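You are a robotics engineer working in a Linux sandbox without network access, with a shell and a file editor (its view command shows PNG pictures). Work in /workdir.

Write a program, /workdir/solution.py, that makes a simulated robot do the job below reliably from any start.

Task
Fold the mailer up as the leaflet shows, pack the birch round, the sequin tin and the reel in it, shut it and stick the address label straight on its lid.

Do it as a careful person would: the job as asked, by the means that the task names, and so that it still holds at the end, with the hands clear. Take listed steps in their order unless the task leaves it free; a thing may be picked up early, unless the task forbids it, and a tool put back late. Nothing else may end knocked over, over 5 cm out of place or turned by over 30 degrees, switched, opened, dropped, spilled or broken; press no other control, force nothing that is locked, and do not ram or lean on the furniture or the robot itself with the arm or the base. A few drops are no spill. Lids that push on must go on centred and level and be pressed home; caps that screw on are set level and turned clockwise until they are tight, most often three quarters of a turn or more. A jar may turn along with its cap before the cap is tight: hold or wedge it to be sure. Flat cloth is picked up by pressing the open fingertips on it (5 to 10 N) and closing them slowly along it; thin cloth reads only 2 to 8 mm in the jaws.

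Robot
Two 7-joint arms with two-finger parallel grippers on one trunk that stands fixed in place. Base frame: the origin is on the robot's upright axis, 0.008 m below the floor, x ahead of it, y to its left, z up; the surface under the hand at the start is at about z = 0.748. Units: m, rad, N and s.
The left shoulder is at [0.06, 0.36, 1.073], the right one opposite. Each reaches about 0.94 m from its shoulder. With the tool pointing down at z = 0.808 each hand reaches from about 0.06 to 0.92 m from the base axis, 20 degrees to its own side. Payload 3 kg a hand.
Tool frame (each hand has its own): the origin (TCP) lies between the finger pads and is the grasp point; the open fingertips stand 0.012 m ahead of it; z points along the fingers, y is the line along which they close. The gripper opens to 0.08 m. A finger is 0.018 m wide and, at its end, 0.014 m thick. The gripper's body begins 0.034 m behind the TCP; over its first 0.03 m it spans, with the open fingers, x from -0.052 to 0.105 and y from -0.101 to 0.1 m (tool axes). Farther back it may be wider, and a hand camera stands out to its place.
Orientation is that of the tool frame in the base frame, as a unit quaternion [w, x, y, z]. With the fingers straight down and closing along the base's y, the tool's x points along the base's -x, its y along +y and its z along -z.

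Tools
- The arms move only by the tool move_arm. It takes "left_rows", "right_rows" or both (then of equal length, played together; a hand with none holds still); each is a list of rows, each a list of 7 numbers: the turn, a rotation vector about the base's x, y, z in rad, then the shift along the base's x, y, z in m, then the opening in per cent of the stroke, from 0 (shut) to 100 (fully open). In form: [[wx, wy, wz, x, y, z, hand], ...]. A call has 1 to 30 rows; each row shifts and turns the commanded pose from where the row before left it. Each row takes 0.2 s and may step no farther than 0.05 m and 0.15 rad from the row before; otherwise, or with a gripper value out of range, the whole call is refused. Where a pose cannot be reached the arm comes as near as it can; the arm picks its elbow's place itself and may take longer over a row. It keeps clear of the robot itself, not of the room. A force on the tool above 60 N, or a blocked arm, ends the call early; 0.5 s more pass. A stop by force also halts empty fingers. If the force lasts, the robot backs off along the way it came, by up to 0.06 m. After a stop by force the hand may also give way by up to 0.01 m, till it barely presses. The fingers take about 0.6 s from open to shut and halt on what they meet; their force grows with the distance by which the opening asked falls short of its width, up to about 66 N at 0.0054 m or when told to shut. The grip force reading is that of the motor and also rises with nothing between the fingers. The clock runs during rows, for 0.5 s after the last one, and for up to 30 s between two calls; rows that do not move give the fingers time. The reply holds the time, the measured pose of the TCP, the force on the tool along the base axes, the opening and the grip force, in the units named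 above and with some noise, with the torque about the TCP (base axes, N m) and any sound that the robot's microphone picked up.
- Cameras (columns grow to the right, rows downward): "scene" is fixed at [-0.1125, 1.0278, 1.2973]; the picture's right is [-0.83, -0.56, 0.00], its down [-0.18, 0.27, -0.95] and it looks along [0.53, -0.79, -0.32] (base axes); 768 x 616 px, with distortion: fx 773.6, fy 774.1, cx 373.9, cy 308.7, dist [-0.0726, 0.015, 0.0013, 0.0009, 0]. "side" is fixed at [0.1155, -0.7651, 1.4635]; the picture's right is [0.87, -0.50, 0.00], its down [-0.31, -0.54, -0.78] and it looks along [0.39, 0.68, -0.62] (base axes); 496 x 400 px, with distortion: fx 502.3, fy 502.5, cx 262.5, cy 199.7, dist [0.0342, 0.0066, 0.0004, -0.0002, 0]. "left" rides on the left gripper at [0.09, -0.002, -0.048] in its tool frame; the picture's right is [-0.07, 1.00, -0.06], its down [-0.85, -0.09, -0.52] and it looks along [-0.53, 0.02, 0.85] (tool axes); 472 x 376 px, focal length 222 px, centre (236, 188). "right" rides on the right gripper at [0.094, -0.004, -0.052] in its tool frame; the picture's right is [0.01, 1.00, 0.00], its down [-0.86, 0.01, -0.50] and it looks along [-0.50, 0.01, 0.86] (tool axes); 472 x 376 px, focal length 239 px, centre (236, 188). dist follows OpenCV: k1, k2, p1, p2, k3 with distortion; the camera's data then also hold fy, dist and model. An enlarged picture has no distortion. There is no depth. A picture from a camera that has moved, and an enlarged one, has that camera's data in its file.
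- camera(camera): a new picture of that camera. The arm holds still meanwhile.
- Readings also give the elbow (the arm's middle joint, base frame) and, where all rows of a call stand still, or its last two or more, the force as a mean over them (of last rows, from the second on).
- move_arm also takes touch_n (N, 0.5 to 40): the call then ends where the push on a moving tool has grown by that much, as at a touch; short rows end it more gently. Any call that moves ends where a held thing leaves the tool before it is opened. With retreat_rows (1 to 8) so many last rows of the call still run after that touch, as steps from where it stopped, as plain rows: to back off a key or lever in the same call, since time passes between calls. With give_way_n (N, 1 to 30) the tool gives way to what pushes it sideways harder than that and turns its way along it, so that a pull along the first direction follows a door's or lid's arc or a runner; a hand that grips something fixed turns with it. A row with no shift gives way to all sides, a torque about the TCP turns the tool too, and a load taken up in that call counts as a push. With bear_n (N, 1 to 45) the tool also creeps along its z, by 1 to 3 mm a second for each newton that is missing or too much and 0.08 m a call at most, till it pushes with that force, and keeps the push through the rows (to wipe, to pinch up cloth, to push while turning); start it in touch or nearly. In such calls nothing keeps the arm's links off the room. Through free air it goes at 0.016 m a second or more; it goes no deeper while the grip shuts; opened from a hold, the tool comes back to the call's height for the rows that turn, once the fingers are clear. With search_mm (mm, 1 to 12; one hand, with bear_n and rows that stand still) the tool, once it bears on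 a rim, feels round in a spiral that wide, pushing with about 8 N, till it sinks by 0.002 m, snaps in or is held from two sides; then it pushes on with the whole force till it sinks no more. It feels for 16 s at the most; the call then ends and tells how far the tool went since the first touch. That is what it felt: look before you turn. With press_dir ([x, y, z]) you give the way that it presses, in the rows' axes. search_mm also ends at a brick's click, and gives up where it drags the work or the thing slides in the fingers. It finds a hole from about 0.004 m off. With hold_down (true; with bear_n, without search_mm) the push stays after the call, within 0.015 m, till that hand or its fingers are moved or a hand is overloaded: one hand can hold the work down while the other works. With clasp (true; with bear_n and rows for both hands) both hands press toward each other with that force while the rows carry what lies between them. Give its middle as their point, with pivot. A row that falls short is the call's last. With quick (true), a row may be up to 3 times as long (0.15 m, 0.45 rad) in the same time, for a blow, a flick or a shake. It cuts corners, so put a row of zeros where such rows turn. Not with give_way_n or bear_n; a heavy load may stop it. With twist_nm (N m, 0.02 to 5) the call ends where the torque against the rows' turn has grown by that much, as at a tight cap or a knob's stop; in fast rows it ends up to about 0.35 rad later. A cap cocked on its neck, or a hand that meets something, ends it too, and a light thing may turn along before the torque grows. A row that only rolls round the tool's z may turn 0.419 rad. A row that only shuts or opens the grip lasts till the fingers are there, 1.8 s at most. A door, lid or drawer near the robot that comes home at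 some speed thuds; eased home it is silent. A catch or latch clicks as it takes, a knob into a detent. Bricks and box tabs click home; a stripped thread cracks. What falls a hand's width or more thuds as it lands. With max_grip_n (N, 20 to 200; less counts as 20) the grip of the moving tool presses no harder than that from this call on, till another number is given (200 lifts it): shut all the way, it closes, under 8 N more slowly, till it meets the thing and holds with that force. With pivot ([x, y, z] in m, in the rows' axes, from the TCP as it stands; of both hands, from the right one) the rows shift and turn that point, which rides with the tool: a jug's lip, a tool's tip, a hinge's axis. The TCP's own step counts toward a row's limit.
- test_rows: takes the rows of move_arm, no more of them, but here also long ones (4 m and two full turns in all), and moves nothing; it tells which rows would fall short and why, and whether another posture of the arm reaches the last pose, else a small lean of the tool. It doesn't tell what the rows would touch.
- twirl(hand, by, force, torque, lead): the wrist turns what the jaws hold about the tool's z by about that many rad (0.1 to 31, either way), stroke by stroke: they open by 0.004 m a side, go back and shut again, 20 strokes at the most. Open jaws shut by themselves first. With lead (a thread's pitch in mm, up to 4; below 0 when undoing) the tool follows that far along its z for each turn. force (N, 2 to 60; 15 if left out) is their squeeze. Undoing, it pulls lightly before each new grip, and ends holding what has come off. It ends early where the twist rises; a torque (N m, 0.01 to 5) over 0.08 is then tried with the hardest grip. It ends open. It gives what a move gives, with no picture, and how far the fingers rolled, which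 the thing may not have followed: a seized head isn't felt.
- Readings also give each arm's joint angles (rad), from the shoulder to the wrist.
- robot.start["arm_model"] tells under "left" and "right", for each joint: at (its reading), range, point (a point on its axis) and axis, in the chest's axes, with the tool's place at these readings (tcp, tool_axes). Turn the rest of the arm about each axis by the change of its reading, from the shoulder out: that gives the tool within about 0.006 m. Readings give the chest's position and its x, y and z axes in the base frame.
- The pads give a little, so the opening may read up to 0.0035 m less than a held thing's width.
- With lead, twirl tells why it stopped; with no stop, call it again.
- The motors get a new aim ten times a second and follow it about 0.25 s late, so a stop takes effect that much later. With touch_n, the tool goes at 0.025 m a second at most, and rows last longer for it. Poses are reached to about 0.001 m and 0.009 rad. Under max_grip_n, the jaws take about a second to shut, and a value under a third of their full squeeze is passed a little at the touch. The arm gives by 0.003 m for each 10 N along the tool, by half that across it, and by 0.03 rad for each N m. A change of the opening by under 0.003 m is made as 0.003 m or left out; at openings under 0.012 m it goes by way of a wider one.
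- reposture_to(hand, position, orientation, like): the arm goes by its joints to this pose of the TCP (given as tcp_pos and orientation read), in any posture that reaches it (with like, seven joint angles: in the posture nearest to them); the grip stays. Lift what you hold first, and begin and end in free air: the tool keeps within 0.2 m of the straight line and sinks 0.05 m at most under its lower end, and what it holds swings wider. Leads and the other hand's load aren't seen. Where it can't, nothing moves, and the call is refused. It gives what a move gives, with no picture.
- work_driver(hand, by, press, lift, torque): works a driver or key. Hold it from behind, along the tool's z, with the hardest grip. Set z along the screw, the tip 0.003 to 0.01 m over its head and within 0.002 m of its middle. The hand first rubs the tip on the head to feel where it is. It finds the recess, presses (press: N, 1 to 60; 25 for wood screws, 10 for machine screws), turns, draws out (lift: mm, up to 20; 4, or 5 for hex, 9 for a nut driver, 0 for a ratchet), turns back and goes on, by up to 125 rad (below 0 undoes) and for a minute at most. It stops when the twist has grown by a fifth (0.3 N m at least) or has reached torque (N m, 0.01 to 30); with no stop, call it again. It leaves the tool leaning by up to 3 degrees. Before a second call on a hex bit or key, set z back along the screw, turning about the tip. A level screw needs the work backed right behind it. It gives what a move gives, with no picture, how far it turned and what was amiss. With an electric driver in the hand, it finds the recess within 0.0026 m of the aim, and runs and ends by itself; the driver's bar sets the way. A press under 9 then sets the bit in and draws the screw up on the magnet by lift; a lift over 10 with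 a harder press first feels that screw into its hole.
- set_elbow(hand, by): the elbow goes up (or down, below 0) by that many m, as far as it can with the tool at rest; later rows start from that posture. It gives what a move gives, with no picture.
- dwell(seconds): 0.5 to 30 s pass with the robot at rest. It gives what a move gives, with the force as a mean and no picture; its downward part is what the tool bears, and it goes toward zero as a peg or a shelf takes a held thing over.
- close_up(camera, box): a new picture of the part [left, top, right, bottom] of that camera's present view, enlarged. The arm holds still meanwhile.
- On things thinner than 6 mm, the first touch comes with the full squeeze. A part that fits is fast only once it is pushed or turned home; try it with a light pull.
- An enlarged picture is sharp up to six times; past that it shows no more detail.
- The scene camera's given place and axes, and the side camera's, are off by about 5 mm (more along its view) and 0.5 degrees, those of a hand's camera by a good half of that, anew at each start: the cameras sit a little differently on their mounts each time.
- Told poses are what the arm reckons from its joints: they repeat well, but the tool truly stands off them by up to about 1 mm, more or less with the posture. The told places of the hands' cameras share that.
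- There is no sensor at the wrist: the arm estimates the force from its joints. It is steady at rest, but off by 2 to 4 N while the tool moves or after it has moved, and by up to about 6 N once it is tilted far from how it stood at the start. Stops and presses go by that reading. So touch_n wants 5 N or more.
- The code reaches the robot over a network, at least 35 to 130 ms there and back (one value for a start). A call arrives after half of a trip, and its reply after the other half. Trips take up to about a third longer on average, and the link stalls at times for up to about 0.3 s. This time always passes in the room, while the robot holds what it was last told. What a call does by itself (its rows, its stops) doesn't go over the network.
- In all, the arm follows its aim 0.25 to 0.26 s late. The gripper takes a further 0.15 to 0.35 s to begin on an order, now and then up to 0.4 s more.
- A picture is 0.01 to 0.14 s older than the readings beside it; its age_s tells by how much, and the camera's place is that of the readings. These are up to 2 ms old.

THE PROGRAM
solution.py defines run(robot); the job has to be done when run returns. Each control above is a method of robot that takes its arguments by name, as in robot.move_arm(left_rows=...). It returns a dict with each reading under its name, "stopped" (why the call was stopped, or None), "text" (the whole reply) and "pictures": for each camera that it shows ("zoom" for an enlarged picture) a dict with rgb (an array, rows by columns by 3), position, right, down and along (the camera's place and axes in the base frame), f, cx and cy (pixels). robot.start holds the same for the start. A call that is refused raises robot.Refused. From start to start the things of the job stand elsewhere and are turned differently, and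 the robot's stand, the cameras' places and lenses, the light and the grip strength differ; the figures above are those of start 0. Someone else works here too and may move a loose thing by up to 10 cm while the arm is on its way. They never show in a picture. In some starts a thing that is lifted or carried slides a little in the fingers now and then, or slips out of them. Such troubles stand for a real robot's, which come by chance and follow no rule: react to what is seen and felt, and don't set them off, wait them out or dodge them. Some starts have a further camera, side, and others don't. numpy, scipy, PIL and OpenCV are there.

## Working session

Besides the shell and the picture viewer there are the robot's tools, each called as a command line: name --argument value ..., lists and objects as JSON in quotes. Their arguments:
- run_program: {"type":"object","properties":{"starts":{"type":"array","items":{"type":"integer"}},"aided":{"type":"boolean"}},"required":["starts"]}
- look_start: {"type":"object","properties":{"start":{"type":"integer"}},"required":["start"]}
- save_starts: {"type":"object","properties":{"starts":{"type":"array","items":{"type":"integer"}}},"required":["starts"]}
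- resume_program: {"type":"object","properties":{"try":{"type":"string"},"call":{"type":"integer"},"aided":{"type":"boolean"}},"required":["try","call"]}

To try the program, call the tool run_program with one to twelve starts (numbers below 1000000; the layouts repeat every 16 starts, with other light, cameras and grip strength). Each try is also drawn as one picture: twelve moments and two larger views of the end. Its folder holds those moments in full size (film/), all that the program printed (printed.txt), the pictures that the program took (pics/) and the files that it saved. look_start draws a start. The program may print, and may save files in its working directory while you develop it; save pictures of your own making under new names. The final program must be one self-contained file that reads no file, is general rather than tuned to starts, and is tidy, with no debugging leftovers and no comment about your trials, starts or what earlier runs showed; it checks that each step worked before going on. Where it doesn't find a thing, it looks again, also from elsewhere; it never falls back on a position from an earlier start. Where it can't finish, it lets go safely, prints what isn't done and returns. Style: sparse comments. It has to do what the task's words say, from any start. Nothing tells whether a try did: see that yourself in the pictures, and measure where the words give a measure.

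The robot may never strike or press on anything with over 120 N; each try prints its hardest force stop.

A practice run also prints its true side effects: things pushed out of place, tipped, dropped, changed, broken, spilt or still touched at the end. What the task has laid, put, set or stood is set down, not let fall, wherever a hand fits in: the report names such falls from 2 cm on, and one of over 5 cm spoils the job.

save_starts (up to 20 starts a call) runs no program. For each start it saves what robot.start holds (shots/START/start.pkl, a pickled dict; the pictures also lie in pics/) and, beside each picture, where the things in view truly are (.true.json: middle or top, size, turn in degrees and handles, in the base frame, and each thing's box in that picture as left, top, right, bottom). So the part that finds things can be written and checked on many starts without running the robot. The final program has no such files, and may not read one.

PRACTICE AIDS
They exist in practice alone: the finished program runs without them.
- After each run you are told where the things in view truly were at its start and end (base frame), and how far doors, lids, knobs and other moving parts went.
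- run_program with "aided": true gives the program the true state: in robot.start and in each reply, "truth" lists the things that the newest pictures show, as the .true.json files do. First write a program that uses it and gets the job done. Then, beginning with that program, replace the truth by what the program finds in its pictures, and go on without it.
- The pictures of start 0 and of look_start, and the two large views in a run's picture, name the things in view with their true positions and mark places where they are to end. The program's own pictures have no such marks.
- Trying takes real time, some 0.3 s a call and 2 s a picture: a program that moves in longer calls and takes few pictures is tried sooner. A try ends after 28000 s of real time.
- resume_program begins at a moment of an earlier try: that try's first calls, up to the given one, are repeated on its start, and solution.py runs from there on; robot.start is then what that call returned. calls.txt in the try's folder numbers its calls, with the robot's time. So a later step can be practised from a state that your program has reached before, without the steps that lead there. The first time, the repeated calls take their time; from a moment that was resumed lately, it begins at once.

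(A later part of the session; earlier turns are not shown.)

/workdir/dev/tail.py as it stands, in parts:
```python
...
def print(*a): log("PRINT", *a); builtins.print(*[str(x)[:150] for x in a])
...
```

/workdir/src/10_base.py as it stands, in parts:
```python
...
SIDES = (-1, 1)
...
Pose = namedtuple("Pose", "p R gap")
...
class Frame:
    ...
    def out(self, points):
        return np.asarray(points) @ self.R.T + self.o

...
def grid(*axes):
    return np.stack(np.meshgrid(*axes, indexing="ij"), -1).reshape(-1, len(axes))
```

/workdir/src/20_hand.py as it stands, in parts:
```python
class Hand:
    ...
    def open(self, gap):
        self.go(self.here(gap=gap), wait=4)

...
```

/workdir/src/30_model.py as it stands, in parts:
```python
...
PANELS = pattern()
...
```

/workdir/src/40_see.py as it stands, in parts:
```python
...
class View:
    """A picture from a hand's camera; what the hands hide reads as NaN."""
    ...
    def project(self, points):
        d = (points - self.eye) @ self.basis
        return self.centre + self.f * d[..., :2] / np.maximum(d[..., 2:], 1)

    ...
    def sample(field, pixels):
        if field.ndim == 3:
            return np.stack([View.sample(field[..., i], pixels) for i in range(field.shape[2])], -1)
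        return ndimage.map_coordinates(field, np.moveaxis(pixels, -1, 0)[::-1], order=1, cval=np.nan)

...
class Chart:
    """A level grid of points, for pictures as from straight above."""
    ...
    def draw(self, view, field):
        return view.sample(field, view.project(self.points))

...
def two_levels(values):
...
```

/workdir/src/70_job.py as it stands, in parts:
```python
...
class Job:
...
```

run_program --starts '[0,2,5,6,12,15]' --aided true

```text
start 0: the program ran to its end; ended at 43 s after 29 calls; force stops 0; side effects: none; picture: runs/055_start0/film.png
truly, at the start (base frame, m): mailer middle [0.575, -0.023, 0.749], turned 170.0 degrees; birch round middle [0.485, 0.205, 0.765], turned 154.0 degrees; mailer inside top [0.574, -0.027, 0.751], turned 170.0 degrees; sequin tin middle [0.51, 0.287, 0.766], turned -8.0 degrees; reel middle [0.557, 0.351, 0.765], turned -3.0 degrees; address label middle [0.499, -0.47, 0.823], turned -100.0 degrees; goods board middle [0.529, 0.282, 0.753], turned -21.0 degrees; mailer back wall middle [0.558, -0.118, 0.749], turned to -0.0 degrees (shut 90.0, open 0.0); mailer lid middle [0.542, -0.211, 0.749], turned to 0.0 degrees (shut 90.0, open 0.0); mailer left lid wing middle [0.653, -0.231, 0.749], turned to 0.0 degrees (shut 90.0, open 0.0); mailer left back ear middle [0.679, -0.138, 0.749], turned to 0.0 degrees (shut 90.0, open 0.0); mailer right front ear middle [0.471, 0.091, 0.749], turned to -0.0 degrees (shut 90.0, open 0.0); mailer tuck flap middle [0.526, -0.3, 0.749], turned to -0.0 degrees (shut 90.0, open 0.0); mailer right lid wing middle [0.431, -0.192, 0.749], turned to 0.0 degrees (shut 90.0, open 0.0); mailer right back ear middle [0.438, -0.095, 0.749], turned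 to 0.0 degrees (shut 90.0, open 0.0); mailer left outer wall middle [0.706, -0.047, 0.749], turned to 0.0 degrees (shut 90.0, open 0.0)
truly, at the end (base frame, m): mailer middle [0.575, -0.023, 0.749], turned 170.0 degrees; birch round middle [0.485, 0.205, 0.765], turned 154.0 degrees; mailer inside top [0.574, -0.027, 0.751], turned 170.0 degrees; sequin tin middle [0.51, 0.287, 0.766], turned -8.0 degrees; reel middle [0.557, 0.351, 0.765], turned -3.0 degrees; address label middle [0.499, -0.47, 0.823], turned -100.0 degrees; label feeder middle [0.525, -0.474, 0.785], turned -100.0 degrees; goods board middle [0.529, 0.282, 0.753], turned -21.0 degrees; mailer tuck flap middle [0.526, -0.3, 0.749], turned to -0.0 degrees (shut 90.0, open 0.0); mailer right front ear middle [0.471, 0.091, 0.749], turned to -0.0 degrees (shut 90.0, open 0.0); mailer front wall middle [0.592, 0.071, 0.749], turned to 0.0 degrees (shut 90.0, open 0.0); mailer lid middle [0.542, -0.211, 0.749], turned to 0.0 degrees (shut 90.0, open 0.0); mailer left lid wing middle [0.653, -0.231, 0.749], turned to 0.0 degrees (shut 90.0, open 0.0); mailer right lid wing middle [0.431, -0.192, 0.749], turned to 0.0 degrees (shut 90.0, open 0.0); mailer right outer wall middle [0.444, 0.0, 0.749], turned to -0.0 degrees (shut 90.0, open 0.0); mailer right wall top middle [0.407, 0.006, 0.749], turned to 0.0 degrees (shut 90.0, open 0.0)
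truly, parts that move: mailer back wall turns from 90 (shut) to 0 (open) degrees: -0 at the start, -0 to -0 on the way, -0 at the end; mailer lid turns from 90 (shut) to 0 (open) degrees: 0 at the start, 0 to 0 on the way, 0 at the end; mailer left lid wing turns from 90 (shut) to 0 (open) degrees: 0 at the start, 0 to 0 on the way, 0 at the end; mailer left back ear turns from 90 (shut) to 0 (open) degrees: 0 at the start, 0 to 0 on the way, 0 at the end; mailer right front ear turns from 90 (shut) to 0 (open) degrees: -0 at the start, -0 to -0 on the way, -0 at the end; mailer tuck flap turns from 90 (shut) to 0 (open) degrees: -0 at the start, -0 to -0 on the way, -0 at the end; mailer right lid wing turns from 90 (shut) to 0 (open) degrees: 0 at the start, 0 to 0 on the way, 0 at the end; mailer right back ear turns from 90 (shut) to 0 (open) degrees: 0 at the start, 0 to 0 on the way, 0 at the end

start 2: the program ran to its end; ended at 45 s after 29 calls; force stops 0; side effects: none; picture: runs/055_start2/film.png
truly, at the start (base frame, m): mailer middle [0.483, -0.074, 0.75], turned -136.0 degrees; birch round middle [0.478, 0.324, 0.765], turned 5.0 degrees; mailer inside top [0.485, -0.077, 0.751], turned -136.0 degrees; sequin tin middle [0.575, 0.279, 0.765], turned -75.0 degrees; reel middle [0.651, 0.294, 0.766], turned 84.0 degrees; address label middle [0.453, -0.46, 0.823], turned -82.0 degrees; mailer back wall middle [0.55, -0.143, 0.75], turned to -0.0 degrees (shut 90.0, open 0.0); mailer right back ear middle [0.461, -0.227, 0.75], turned to 0.0 degrees (shut 90.0, open 0.0); mailer lid middle [0.616, -0.21, 0.75], turned to 0.0 degrees (shut 90.0, open 0.0); goods board middle [0.567, 0.285, 0.753], turned -101.0 degrees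; mailer right lid wing middle [0.535, -0.29, 0.75], turned to 0.0 degrees (shut 90.0, open 0.0); mailer right outer wall middle [0.387, -0.167, 0.75], turned to 0.0 degrees (shut 90.0, open 0.0); mailer left back ear middle [0.636, -0.056, 0.75], turned to 0.0 degrees (shut 90.0, open 0.0); mailer left lid wing middle [0.697, -0.132, 0.75], turned to 0.0 degrees (shut 90.0, open 0.0); mailer right wall top middle [0.36, -0.193, 0.75], turned to 0.0 degrees (shut 90.0, open 0.0); mailer tuck flap middle [0.679, -0.275, 0.75], turned to -0.0 degrees (shut 90.0, open 0.0)
truly, at the end (base frame, m): mailer middle [0.483, -0.074, 0.75], turned -136.0 degrees; birch round middle [0.478, 0.324, 0.765], turned 5.0 degrees; mailer inside top [0.485, -0.077, 0.751], turned -136.0 degrees; sequin tin middle [0.575, 0.279, 0.765], turned -75.0 degrees; reel middle [0.651, 0.294, 0.766], turned 84.0 degrees; address label middle [0.453, -0.46, 0.823], turned -82.0 degrees; label feeder middle [0.479, -0.457, 0.786], turned -82.0 degrees; goods board middle [0.567, 0.285, 0.753], turned -101.0 degrees; mailer right lid wing middle [0.535, -0.29, 0.75], turned to 0.0 degrees (shut 90.0, open 0.0); mailer left front ear middle [0.504, 0.079, 0.75], turned to -0.0 degrees (shut 90.0, open 0.0); mailer left inner wall middle [0.632, 0.071, 0.75], turned to 0.0 degrees (shut 90.0, open 0.0); mailer right back ear middle [0.461, -0.227, 0.75], turned to 0.0 degrees (shut 90.0, open 0.0); mailer left wall top middle [0.605, 0.045, 0.75], turned to 0.0 degrees (shut 90.0, open 0.0); mailer left outer wall middle [0.578, 0.019, 0.75], turned to 0.0 degrees (shut 90.0, open 0.0); mailer right inner wall middle [0.334, -0.219, 0.75], turned to 0.0 degrees (shut 90.0, open 0.0); mailer right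 wall top middle [0.36, -0.193, 0.75], turned to 0.0 degrees (shut 90.0, open 0.0)
truly, parts that move: mailer back wall turns from 90 (shut) to 0 (open) degrees: -0 at the start, -0 to -0 on the way, -0 at the end; mailer right back ear turns from 90 (shut) to 0 (open) degrees: 0 at the start, 0 to 0 on the way, 0 at the end; mailer lid turns from 90 (shut) to 0 (open) degrees: 0 at the start, 0 to 0 on the way, 0 at the end; mailer right lid wing turns from 90 (shut) to 0 (open) degrees: 0 at the start, 0 to 0 on the way, 0 at the end; mailer right outer wall turns from 90 (shut) to 0 (open) degrees: 0 at the start, 0 to 0 on the way, 0 at the end; mailer left back ear turns from 90 (shut) to 0 (open) degrees: 0 at the start, 0 to 0 on the way, 0 at the end; mailer left lid wing turns from 90 (shut) to 0 (open) degrees: 0 at the start, 0 to 0 on the way, 0 at the end; mailer right wall top turns from 90 (shut) to 0 (open) degrees: 0 at the start, 0 to 0 on the way, 0 at the end

start 5: the program ran to its end; ended at 43 s after 29 calls; force stops 0; side effects: none; picture: runs/055_start5/film.png
truly, at the start (base frame, m): mailer middle [0.522, 0.213, 0.751], turned -161.0 degrees; birch round middle [0.486, 0.455, 0.766], turned 70.0 degrees; mailer inside top [0.523, 0.209, 0.752], turned -161.0 degrees; sequin tin middle [0.566, 0.461, 0.766], turned 172.0 degrees; reel middle [0.631, 0.481, 0.766], turned 67.0 degrees; address label middle [0.646, -0.224, 0.824], turned -59.0 degrees; mailer right front ear middle [0.375, 0.263, 0.751], turned to -0.0 degrees (shut 90.0, open 0.0); mailer front wall middle [0.491, 0.303, 0.751], turned to 0.0 degrees (shut 90.0, open 0.0); mailer right back ear middle [0.436, 0.084, 0.751], turned to 0.0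 degrees (shut 90.0, open 0.0); mailer right lid wing middle [0.476, -0.004, 0.751], turned to 0.0 degrees (shut 90.0, open 0.0); goods board middle [0.561, 0.479, 0.753], turned -79.0 degrees; mailer right wall top middle [0.36, 0.158, 0.751], turned to -0.0 degrees (shut 90.0, open 0.0); mailer right outer wall middle [0.396, 0.17, 0.751], turned to -0.0 degrees (shut 90.0, open 0.0); mailer right inner wall middle [0.325, 0.146, 0.751], turned to -0.0 degrees (shut 90.0, open 0.0); mailer left front ear middle [0.607, 0.342, 0.751], turned to -0.0 degrees (shut 90.0, open 0.0); mailer back wall middle [0.553, 0.121, 0.751], turned to -0.0 degrees (shut 90.0, open 0.0)
truly, at the end (base frame, m): mailer middle [0.522, 0.213, 0.751], turned -161.0 degrees; birch round middle [0.486, 0.455, 0.766], turned 70.0 degrees; mailer inside top [0.523, 0.209, 0.752], turned -161.0 degrees; sequin tin middle [0.566, 0.461, 0.766], turned 172.0 degrees; reel middle [0.631, 0.481, 0.766], turned 67.0 degrees; address label middle [0.646, -0.224, 0.824], turned -59.0 degrees; label feeder middle [0.668, -0.21, 0.787], turned -59.0 degrees; goods board middle [0.561, 0.479, 0.753], turned -79.0 degrees; mailer left front ear middle [0.607, 0.342, 0.751], turned to -0.0 degrees (shut 90.0, open 0.0); mailer tuck flap middle [0.612, -0.054, 0.751], turned to -0.0 degrees (shut 90.0, open 0.0); mailer front wall middle [0.491, 0.303, 0.751], turned to 0.0 degrees (shut 90.0, open 0.0); mailer left outer wall middle [0.648, 0.255, 0.751], turned to 0.0 degrees (shut 90.0, open 0.0); mailer left wall top middle [0.684, 0.267, 0.751], turned to 0.0 degrees (shut 90.0, open 0.0); mailer left inner wall middle [0.719, 0.279, 0.751], turned to 0.0 degrees (shut 90.0, open 0.0); mailer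 lid middle [0.583, 0.032, 0.751], turned to 0.0 degrees (shut 90.0, open 0.0); mailer right lid wing middle [0.476, -0.004, 0.751], turned to 0.0 degrees (shut 90.0, open 0.0)
truly, parts that move: mailer right front ear turns from 90 (shut) to 0 (open) degrees: -0 at the start, -0 to -0 on the way, -0 at the end; mailer front wall turns from 90 (shut) to 0 (open) degrees: 0 at the start, 0 to 0 on the way, 0 at the end; mailer right back ear turns from 90 (shut) to 0 (open) degrees: 0 at the start, 0 to 0 on the way, 0 at the end; mailer right lid wing turns from 90 (shut) to 0 (open) degrees: 0 at the start, 0 to 0 on the way, 0 at the end; mailer right wall top turns from 90 (shut) to 0 (open) degrees: -0 at the start, -0 to -0 on the way, -0 at the end; mailer right outer wall turns from 90 (shut) to 0 (open) degrees: -0 at the start, -0 to -0 on the way, -0 at the end; mailer right inner wall turns from 90 (shut) to 0 (open) degrees: -0 at the start, -0 to -0 on the way, -0 at the end; mailer left front ear turns from 90 (shut) to 0 (open) degrees: -0 at the start, -0 to -0 on the way, -0 at the end

start 6: the program ran to its end; ended at 45 s after 29 calls; force stops 0; side effects: none; picture: runs/055_start6/film.png
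truly, at the start (base frame, m): mailer middle [0.595, -0.121, 0.747], turned -104.0 degrees; birch round middle [0.786, 0.267, 0.763], turned -108.0 degrees; mailer inside top [0.599, -0.122, 0.749], turned -104.0 degrees; sequin tin middle [0.804, 0.346, 0.763], turned 124.0 degrees; reel middle [0.776, 0.153, 0.763], turned -89.0 degrees; address label middle [0.594, -0.47, 0.821], turned -65.0 degrees; mailer right wall top middle [0.553, -0.287, 0.747], turned to 0.0 degrees (shut 90.0, open 0.0); mailer right inner wall middle [0.544, -0.323, 0.747], turned to 0.0 degrees (shut 90.0, open 0.0); mailer right outer wall middle [0.563, -0.25, 0.747], turned to 0.0 degrees (shut 90.0, open 0.0); mailer right front ear middle [0.473, -0.217, 0.747], turned to -0.0 degrees (shut 90.0, open 0.0); label feeder middle [0.618, -0.459, 0.783], turned -65.0 degrees; mailer right back ear middle [0.657, -0.263, 0.747], turned to 0.0 degrees (shut 90.0, open 0.0); mailer left inner wall middle [0.646, 0.081, 0.747], turned to 0.0 degrees (shut 90.0, open 0.0); mailer left wall top middle [0.637, 0.045, 0.747], turned to 0.0 degrees (shut 90.0, open 0.0); mailer left front ear middle [0.533, 0.021, 0.747], turned to -0.0 degrees (shut 90.0, open 0.0); mailer front wall middle [0.502, -0.098, 0.747], turned to 0.0 degrees (shut 90.0, open 0.0)
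truly, at the end (base frame, m): mailer middle [0.595, -0.121, 0.747], turned -104.0 degrees; birch round middle [0.786, 0.267, 0.763], turned -108.0 degrees; mailer inside top [0.599, -0.122, 0.749], turned -104.0 degrees; sequin tin middle [0.804, 0.346, 0.763], turned 124.0 degrees; reel middle [0.776, 0.153, 0.763], turned -89.0 degrees; address label middle [0.594, -0.47, 0.821], turned -65.0 degrees; label feeder middle [0.618, -0.459, 0.783], turned -65.0 degrees; goods board middle [0.786, 0.25, 0.75], turned 174.0 degrees; mailer right inner wall middle [0.544, -0.323, 0.747], turned to 0.0 degrees (shut 90.0, open 0.0); mailer right wall top middle [0.553, -0.287, 0.747], turned to 0.0 degrees (shut 90.0, open 0.0); mailer right back ear middle [0.657, -0.263, 0.747], turned to 0.0 degrees (shut 90.0, open 0.0); mailer right outer wall middle [0.563, -0.25, 0.747], turned to 0.0 degrees (shut 90.0, open 0.0); mailer right lid wing middle [0.753, -0.277, 0.747], turned to 0.0 degrees (shut 90.0, open 0.0); mailer right front ear middle [0.473, -0.217, 0.747], turned to -0.0 degrees (shut 90.0, open 0.0); mailer left inner wall middle [0.646, 0.081, 0.747], turned to 0.0 degrees (shut 90.0, open 0.0); mailer back wall middle [0.688, -0.145, 0.747], turned to -0.0 degrees (shut 90.0, open 0.0)
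truly, parts that move: mailer right wall top turns from 90 (shut) to 0 (open) degrees: 0 at the start, 0 to 0 on the way, 0 at the end; mailer right inner wall turns from 90 (shut) to 0 (open) degrees: 0 at the start, 0 to 0 on the way, 0 at the end; mailer right outer wall turns from 90 (shut) to 0 (open) degrees: 0 at the start, 0 to 0 on the way, 0 at the end; mailer right front ear turns from 90 (shut) to 0 (open) degrees: -0 at the start, -0 to -0 on the way, -0 at the end; mailer right back ear turns from 90 (shut) to 0 (open) degrees: 0 at the start, 0 to 0 on the way, 0 at the end; mailer left inner wall turns from 90 (shut) to 0 (open) degrees: 0 at the start, 0 to 0 on the way, 0 at the end; mailer left wall top turns from 90 (shut) to 0 (open) degrees: 0 at the start, 0 to 0 on the way, 0 at the end; mailer left front ear turns from 90 (shut) to 0 (open) degrees: -0 at the start, -0 to -0 on the way, -0 at the end

start 12: the program ran to its end; ended at 44 s after 29 calls; force stops 0; side effects: none; picture: runs/055_start12/film.png
truly, at the start (base frame, m): mailer middle [0.537, 0.086, 0.733], turned -101.0 degrees; birch round middle [0.528, 0.483, 0.749], turned -114.0 degrees; mailer inside top [0.54, 0.085, 0.735], turned -101.0 degrees; sequin tin middle [0.462, 0.54, 0.749], turned 56.0 degrees; reel middle [0.409, 0.581, 0.749], turned -126.0 degrees; address label middle [0.518, -0.225, 0.807], turned -84.0 degrees; goods board middle [0.468, 0.514, 0.736], turned -129.0 degrees; mailer right outer wall middle [0.512, -0.045, 0.733], turned to 0.0 degrees (shut 90.0, open 0.0); mailer right back ear middle [0.607, -0.052, 0.733], turned to 0.0 degrees (shut 90.0, open 0.0); mailer back wall middle [0.631, 0.068, 0.733], turned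 to -0.0 degrees (shut 90.0, open 0.0); mailer right wall top middle [0.504, -0.082, 0.733], turned to 0.0 degrees (shut 90.0, open 0.0); mailer right front ear middle [0.421, -0.016, 0.733], turned to -0.0 degrees (shut 90.0, open 0.0); mailer front wall middle [0.442, 0.104, 0.733], turned to 0.0 degrees (shut 90.0, open 0.0); mailer right inner wall middle [0.497, -0.118, 0.733], turned to 0.0 degrees (shut 90.0, open 0.0); mailer left inner wall middle [0.576, 0.291, 0.733], turned to 0.0 degrees (shut 90.0, open 0.0); mailer left front ear middle [0.467, 0.224, 0.733], turned to -0.0 degrees (shut 90.0, open 0.0)
truly, at the end (base frame, m): mailer middle [0.537, 0.086, 0.733], turned -101.0 degrees; birch round middle [0.528, 0.483, 0.749], turned -114.0 degrees; mailer inside top [0.54, 0.085, 0.735], turned -101.0 degrees; sequin tin middle [0.462, 0.54, 0.749], turned 56.0 degrees; reel middle [0.409, 0.581, 0.749], turned -126.0 degrees; address label middle [0.518, -0.225, 0.807], turned -84.0 degrees; label feeder middle [0.544, -0.222, 0.769], turned -84.0 degrees; goods board middle [0.468, 0.514, 0.736], turned -129.0 degrees; mailer right inner wall middle [0.497, -0.118, 0.733], turned to 0.0 degrees (shut 90.0, open 0.0); mailer right wall top middle [0.504, -0.082, 0.733], turned to 0.0 degrees (shut 90.0, open 0.0); mailer right outer wall middle [0.512, -0.045, 0.733], turned to 0.0 degrees (shut 90.0, open 0.0); mailer right back ear middle [0.607, -0.052, 0.733], turned to 0.0 degrees (shut 90.0, open 0.0); mailer right front ear middle [0.421, -0.016, 0.733], turned to -0.0 degrees (shut 90.0, open 0.0); mailer right lid wing middle [0.703, -0.061, 0.733], turned to 0.0 degrees (shut 90.0, open 0.0); mailer left inner wall middle [0.576, 0.291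, 0.733], turned to 0.0 degrees (shut 90.0, open 0.0); mailer left wall top middle [0.569, 0.254, 0.733], turned to 0.0 degrees (shut 90.0, open 0.0)
truly, parts that move: mailer right outer wall turns from 90 (shut) to 0 (open) degrees: 0 at the start, 0 to 0 on the way, 0 at the end; mailer right back ear turns from 90 (shut) to 0 (open) degrees: 0 at the start, 0 to 0 on the way, 0 at the end; mailer back wall turns from 90 (shut) to 0 (open) degrees: -0 at the start, -0 to -0 on the way, -0 at the end; mailer right wall top turns from 90 (shut) to 0 (open) degrees: 0 at the start, 0 to 0 on the way, 0 at the end; mailer right front ear turns from 90 (shut) to 0 (open) degrees: -0 at the start, -0 to -0 on the way, -0 at the end; mailer front wall turns from 90 (shut) to 0 (open) degrees: 0 at the start, 0 to 0 on the way, 0 at the end; mailer right inner wall turns from 90 (shut) to 0 (open) degrees: 0 at the start, 0 to 0 on the way, 0 at the end; mailer left inner wall turns from 90 (shut) to 0 (open) degrees: 0 at the start, 0 to 0 on the way, 0 at the end

start 15: the program ran to its end; ended at 45 s after 29 calls; force stops 0; side effects: none; picture: runs/055_start15/film.png
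truly, at the start (base frame, m): mailer middle [0.535, 0.011, 0.737], turned -101.0 degrees; birch round middle [0.753, 0.504, 0.753], turned 36.0 degrees; mailer inside top [0.539, 0.011, 0.738], turned -101.0 degrees; sequin tin middle [0.683, 0.457, 0.753], turned -76.0 degrees; reel middle [0.652, 0.407, 0.752], turned 69.0 degrees; address label middle [0.629, -0.325, 0.81], turned -79.0 degrees; mailer front wall middle [0.441, 0.029, 0.737], turned to 0.0 degrees (shut 90.0, open 0.0); mailer right front ear middle [0.419, -0.091, 0.737], turned to -0.0 degrees (shut 90.0, open 0.0); mailer right outer wall middle [0.51, -0.119, 0.737], turned to 0.0 degrees (shut 90.0, open 0.0); mailer right wall top middle [0.503, -0.157, 0.737], turned to 0.0 degrees (shut 90.0, open 0.0); mailer back wall middle [0.629, -0.007, 0.737], turned to -0.0 degrees (shut 90.0, open 0.0); mailer right back ear middle [0.605, -0.127, 0.737], turned to 0.0 degrees (shut 90.0, open 0.0); goods board middle [0.71, 0.456, 0.74], turned -42.0 degrees; mailer right inner wall middle [0.496, -0.193, 0.737], turned to 0.0 degrees (shut 90.0, open 0.0); mailer left front ear middle [0.464, 0.149, 0.737], turned to -0.0 degrees (shut 90.0, open 0.0); mailer left inner wall middle [0.573, 0.216, 0.737], turned to 0.0 degrees (shut 90.0, open 0.0)
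truly, at the end (base frame, m): mailer middle [0.535, 0.011, 0.737], turned -101.0 degrees; birch round middle [0.753, 0.504, 0.753], turned 36.0 degrees; mailer inside top [0.539, 0.011, 0.738], turned -101.0 degrees; sequin tin middle [0.683, 0.457, 0.753], turned -76.0 degrees; reel middle [0.652, 0.407, 0.752], turned 69.0 degrees; address label middle [0.629, -0.325, 0.81], turned -79.0 degrees; label feeder middle [0.655, -0.32, 0.773], turned -79.0 degrees; goods board middle [0.71, 0.456, 0.74], turned -42.0 degrees; mailer right inner wall middle [0.496, -0.193, 0.737], turned to 0.0 degrees (shut 90.0, open 0.0); mailer right back ear middle [0.605, -0.127, 0.737], turned to 0.0 degrees (shut 90.0, open 0.0); mailer right lid wing middle [0.701, -0.135, 0.737], turned to 0.0 degrees (shut 90.0, open 0.0); mailer right wall top middle [0.503, -0.157, 0.737], turned to 0.0 degrees (shut 90.0, open 0.0); mailer right outer wall middle [0.51, -0.119, 0.737], turned to 0.0 degrees (shut 90.0, open 0.0); mailer left inner wall middle [0.573, 0.216, 0.737], turned to 0.0 degrees (shut 90.0, open 0.0); mailer left wall top middle [0.566, 0.179, 0.737], turned to 0.0 degrees (shut 90.0, open 0.0); mailer lid middle [0.722, -0.024, 0.737], turned to -0.0 degrees (shut 90.0, open 0.0)
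truly, parts that move: mailer front wall turns from 90 (shut) to 0 (open) degrees: 0 at the start, 0 to 0 on the way, 0 at the end; mailer right front ear turns from 90 (shut) to 0 (open) degrees: -0 at the start, -0 to -0 on the way, -0 at the end; mailer right outer wall turns from 90 (shut) to 0 (open) degrees: 0 at the start, 0 to 0 on the way, 0 at the end; mailer right wall top turns from 90 (shut) to 0 (open) degrees: 0 at the start, 0 to 0 on the way, 0 at the end; mailer back wall turns from 90 (shut) to 0 (open) degrees: -0 at the start, -0 to -0 on the way, -0 at the end; mailer right back ear turns from 90 (shut) to 0 (open) degrees: 0 at the start, 0 to 0 on the way, 0 at the end; mailer right inner wall turns from 90 (shut) to 0 (open) degrees: 0 at the start, 0 to 0 on the way, 0 at the end; mailer left front ear turns from 90 (shut) to 0 (open) degrees: -0 at the start, -0 to -0 on the way, -0 at the end
```

```bash
cd /workdir; grep -hE "RESULT|reach|PRINT|MOVED|stopped" runs/055*/log.txt | cut -c1-220
cat > dev/off.py <<'EOF'
# offline access to the program's parts and to saved views
import sys,glob,pickle,time,json,os
exec("".join(open(f).read() for f in sorted(glob.glob('/workdir/src/*.py'))))
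np.set_printoptions(precision=1, suppress=True, linewidth=220)
class Rb: start=pickle.load(open('/workdir/shots/0/start.pkl','rb'))
def load(f):
    d=pickle.load(open(f,'rb')); d['picture']['rgb']=cv2.imdecode(d['picture']['rgb'],1); d['file']=f; return d
def job_of(d):
    j=Job(Rb); m=j.mailer; m.spot,m.z,m.angles,m.locked=d['spot'].copy(),d['z'],dict(d['angles']),set(d['locked'])
    for k in SIDES: j.hands[k].mount=d['mounts'][k].copy()
    return j
def view_of(j,d): return View(d['picture'],j.hands[d['side']],Pose(*d['own']),Pose(*d['other']))
def save(tiles,cols,name='v/a.png'):
    tiles=[np.clip(np.nan_to_num(t),0,255).astype(np.uint8) for t in tiles]
    while len(tiles)%cols: tiles.append(tiles[0]*0)
    cv2.imwrite(name,np.vstack([np.hstack(tiles[i:i+cols]) for i in range(0,len(tiles),cols)])[:,:,::-1])
EOF
python3 - <<'EOF'
exec(open('dev/off.py').read())
T=[]
for r in sorted(glob.glob('runs/05[45]*')):
    T.append(load(r+'/v020.pkl')['picture']['rgb'][::-1,::-1][:300,40:430])
save(T,4)
EOF
```

```text
18 RESULT [ 575.1  -23.3 -190. ] 751.466284009816 [575. -23. 170.] [0.748, 0.751] [array([-1.4,  1.8,  2.4,  0.3,  0.2,  0.1]), array([-1. , -3.2, -1.7, -0.2, -0.1,  0.1])]
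18 RESULT [ 536.8   86.1 -100.7] 733.5084174148615 [ 537.   86. -101.] [0.732, 0.735] [array([-0.2,  1. ,  0.5,  0.3,  0.1,  0.2]), array([ 2. , -2.7, -1.4,  0.6, -0.4, -0.7])]
18 RESULT [ 534.2   12.  -100.6] 739.5206665822229 [ 535.   11. -101.] [0.735, 0.738] [array([-2.3, -1.8,  1.7,  0.2, -0. ,  0.1]), array([ 2.3, -3. , -1.9,  0.1,  0.1, -0.1])]
18 RESULT [ 483.2  -73.1 -135.8] 751.5389922519108 [ 483.  -74. -136.] [0.748, 0.751] [array([ 0.9,  3.1, -0.8,  0. ,  0. ,  0.1]), array([ 0.5,  2.2,  1.7, -0. ,  0. ,  0.2])]
18 RESULT [ 521.7  212.7 -161.2] 751.3471024602198 [ 522.  213. -161.] [0.749, 0.752] [array([-3.4, -2. ,  2.8,  0.3, -0.3,  0.1]), array([ 2.3,  1. , -1.6,  0.1,  0.1,  0.1])]
18 RESULT [ 595.8 -120.6 -104.2] 746.9863172173749 [ 595. -121. -104.] [0.746, 0.749] [array([-0.8,  1.6, -1.6, -0.2, -0.1, -0.1]), array([-1.7, -2.4,  2.3, -0. ,  0.2,  0.3])]
```

View /workdir/v/a.png

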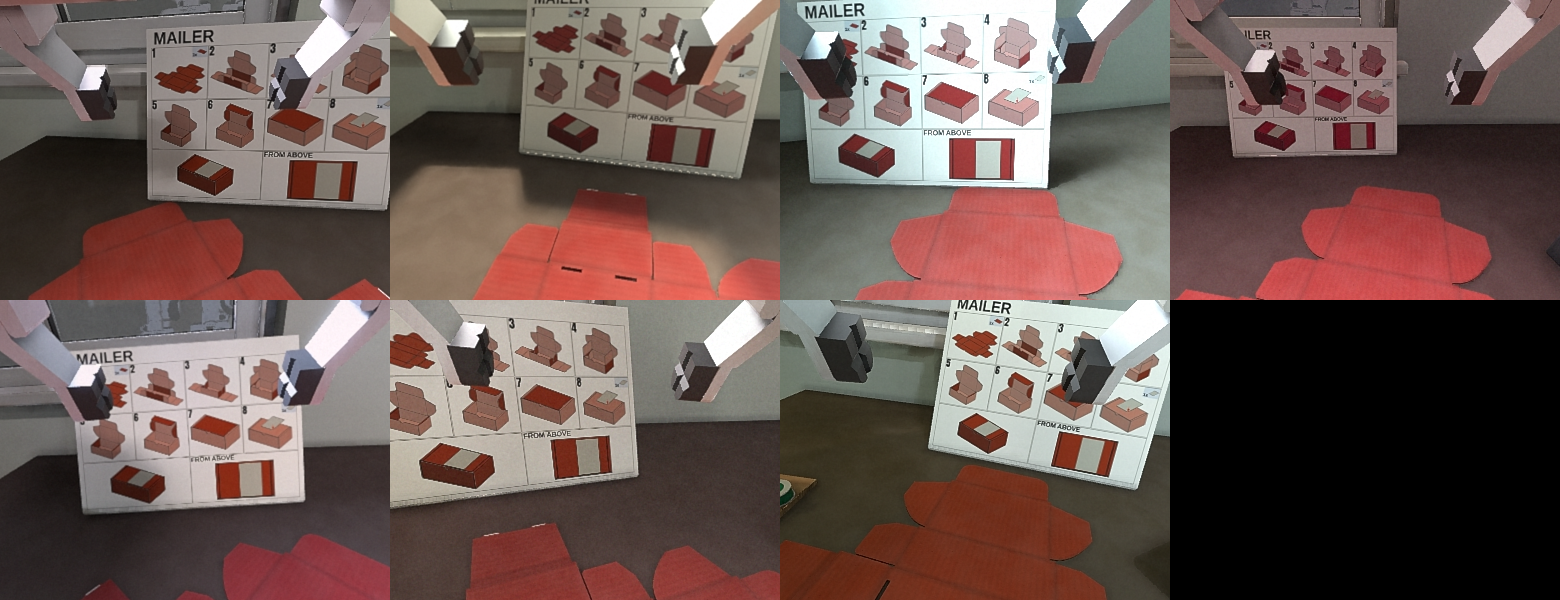

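```bash
cd /workdir; python3 - <<'EOF'
exec(open('dev/off.py').read())
acc=[];T=[]
for r in sorted(glob.glob('runs/05[45]*')):
    D=[load(f) for f in sorted(glob.glob(r+'/v*.pkl'))]; j=job_of(D[-1]); m=j.mailer
    V=[view_of(j,d) for d in D]
    P=grid(np.arange(-260,260.1,.5),np.arange(-150,330,.5),[3]).reshape(1041,-1,3).swapaxes(0,1)
    for v in V[2:8]:
        lin=v.rgb[...,0]-1.3*v.rgb[...,1]; lo,hi=two_levels(lin); acc.append(((v.sample(lin,v.project(m.out(P)))-lo)/(hi-lo)).astype(np.float16))
    c=Chart([600,m.spot[1],m.z],700,3.6)
    import warnings; warnings.simplefilter('ignore')
    im=np.nanmedian([c.draw(v,v.rgb) for v in V[:8]],0)
    T.append(255*(im.swapaxes(0,1)[::-1,::-1][50:310]/255)**.7)
A=np.zeros(acc[0].shape);N=A*0
for a in acc: A+=np.nan_to_num(a); N+=~np.isnan(a)
A/=N; A=(A+A[:,::-1])/2
im=np.ascontiguousarray(np.dstack([np.clip(A,0,1.2)*200]*3).astype(np.uint8))
for p in PANELS.values(): cv2.polylines(im,[np.round((p.outline[:,:2]+[260,150])*2).astype(np.int32)],True,(255,0,0))
cs,_=cv2.findContours((A>.5).astype(np.uint8),cv2.RETR_EXTERNAL,cv2.CHAIN_APPROX_NONE); c=cv2.approxPolyDP(max(cs,key=len),1.3,True)[:,0]/2-[260,150]
print(c[c[:,0]>=0].tolist())
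save(T,4)
EOF
```

```text
[[61.0, 312.0], [68.0, 310.5], [74.0, 307.0], [80.0, 298.5], [81.5, 292.0], [81.5, 254.0], [82.5, 251.5], [86.5, 248.0], [88.0, 243.5], [90.5, 241.5], [143.5, 223.0], [146.0, 220.0], [146.0, 185.0], [143.0, 178.5], [127.5, 157.0], [116.5, 146.0], [106.5, 139.0], [95.0, 134.5], [92.5, 132.5], [95.0, 129.5], [98.0, 128.0], [119.0, 127.0], [128.5, 125.5], [151.0, 112.5], [152.0, 108.0], [151.5, 70.0], [149.0, 65.5], [150.5, 63.5], [164.0, 63.0], [166.5, 62.0], [168.5, 59.5], [171.5, 58.5], [236.0, 56.0], [239.5, 54.5], [241.0, 45.0], [239.5, 31.5], [240.0, 24.0], [241.0, 22.0], [240.0, 15.5], [241.0, -18.0], [240.0, -25.0], [240.0, -39.0], [241.0, -41.5], [240.0, -53.0], [237.5, -55.0], [193.0, -57.5], [172.0, -57.5], [169.0, -58.5], [165.0, -62.0], [150.5, -63.0], [149.5, -65.0], [152.0, -70.0], [151.5, -111.0], [147.0, -115.0], [130.0, -124.5], [125.5, -126.0], [97.0, -127.5], [93.0, -129.5], [19.0, -130.0], [12.0, -129.0], [6.0, -121.0], [1.0, -119.0]]
```

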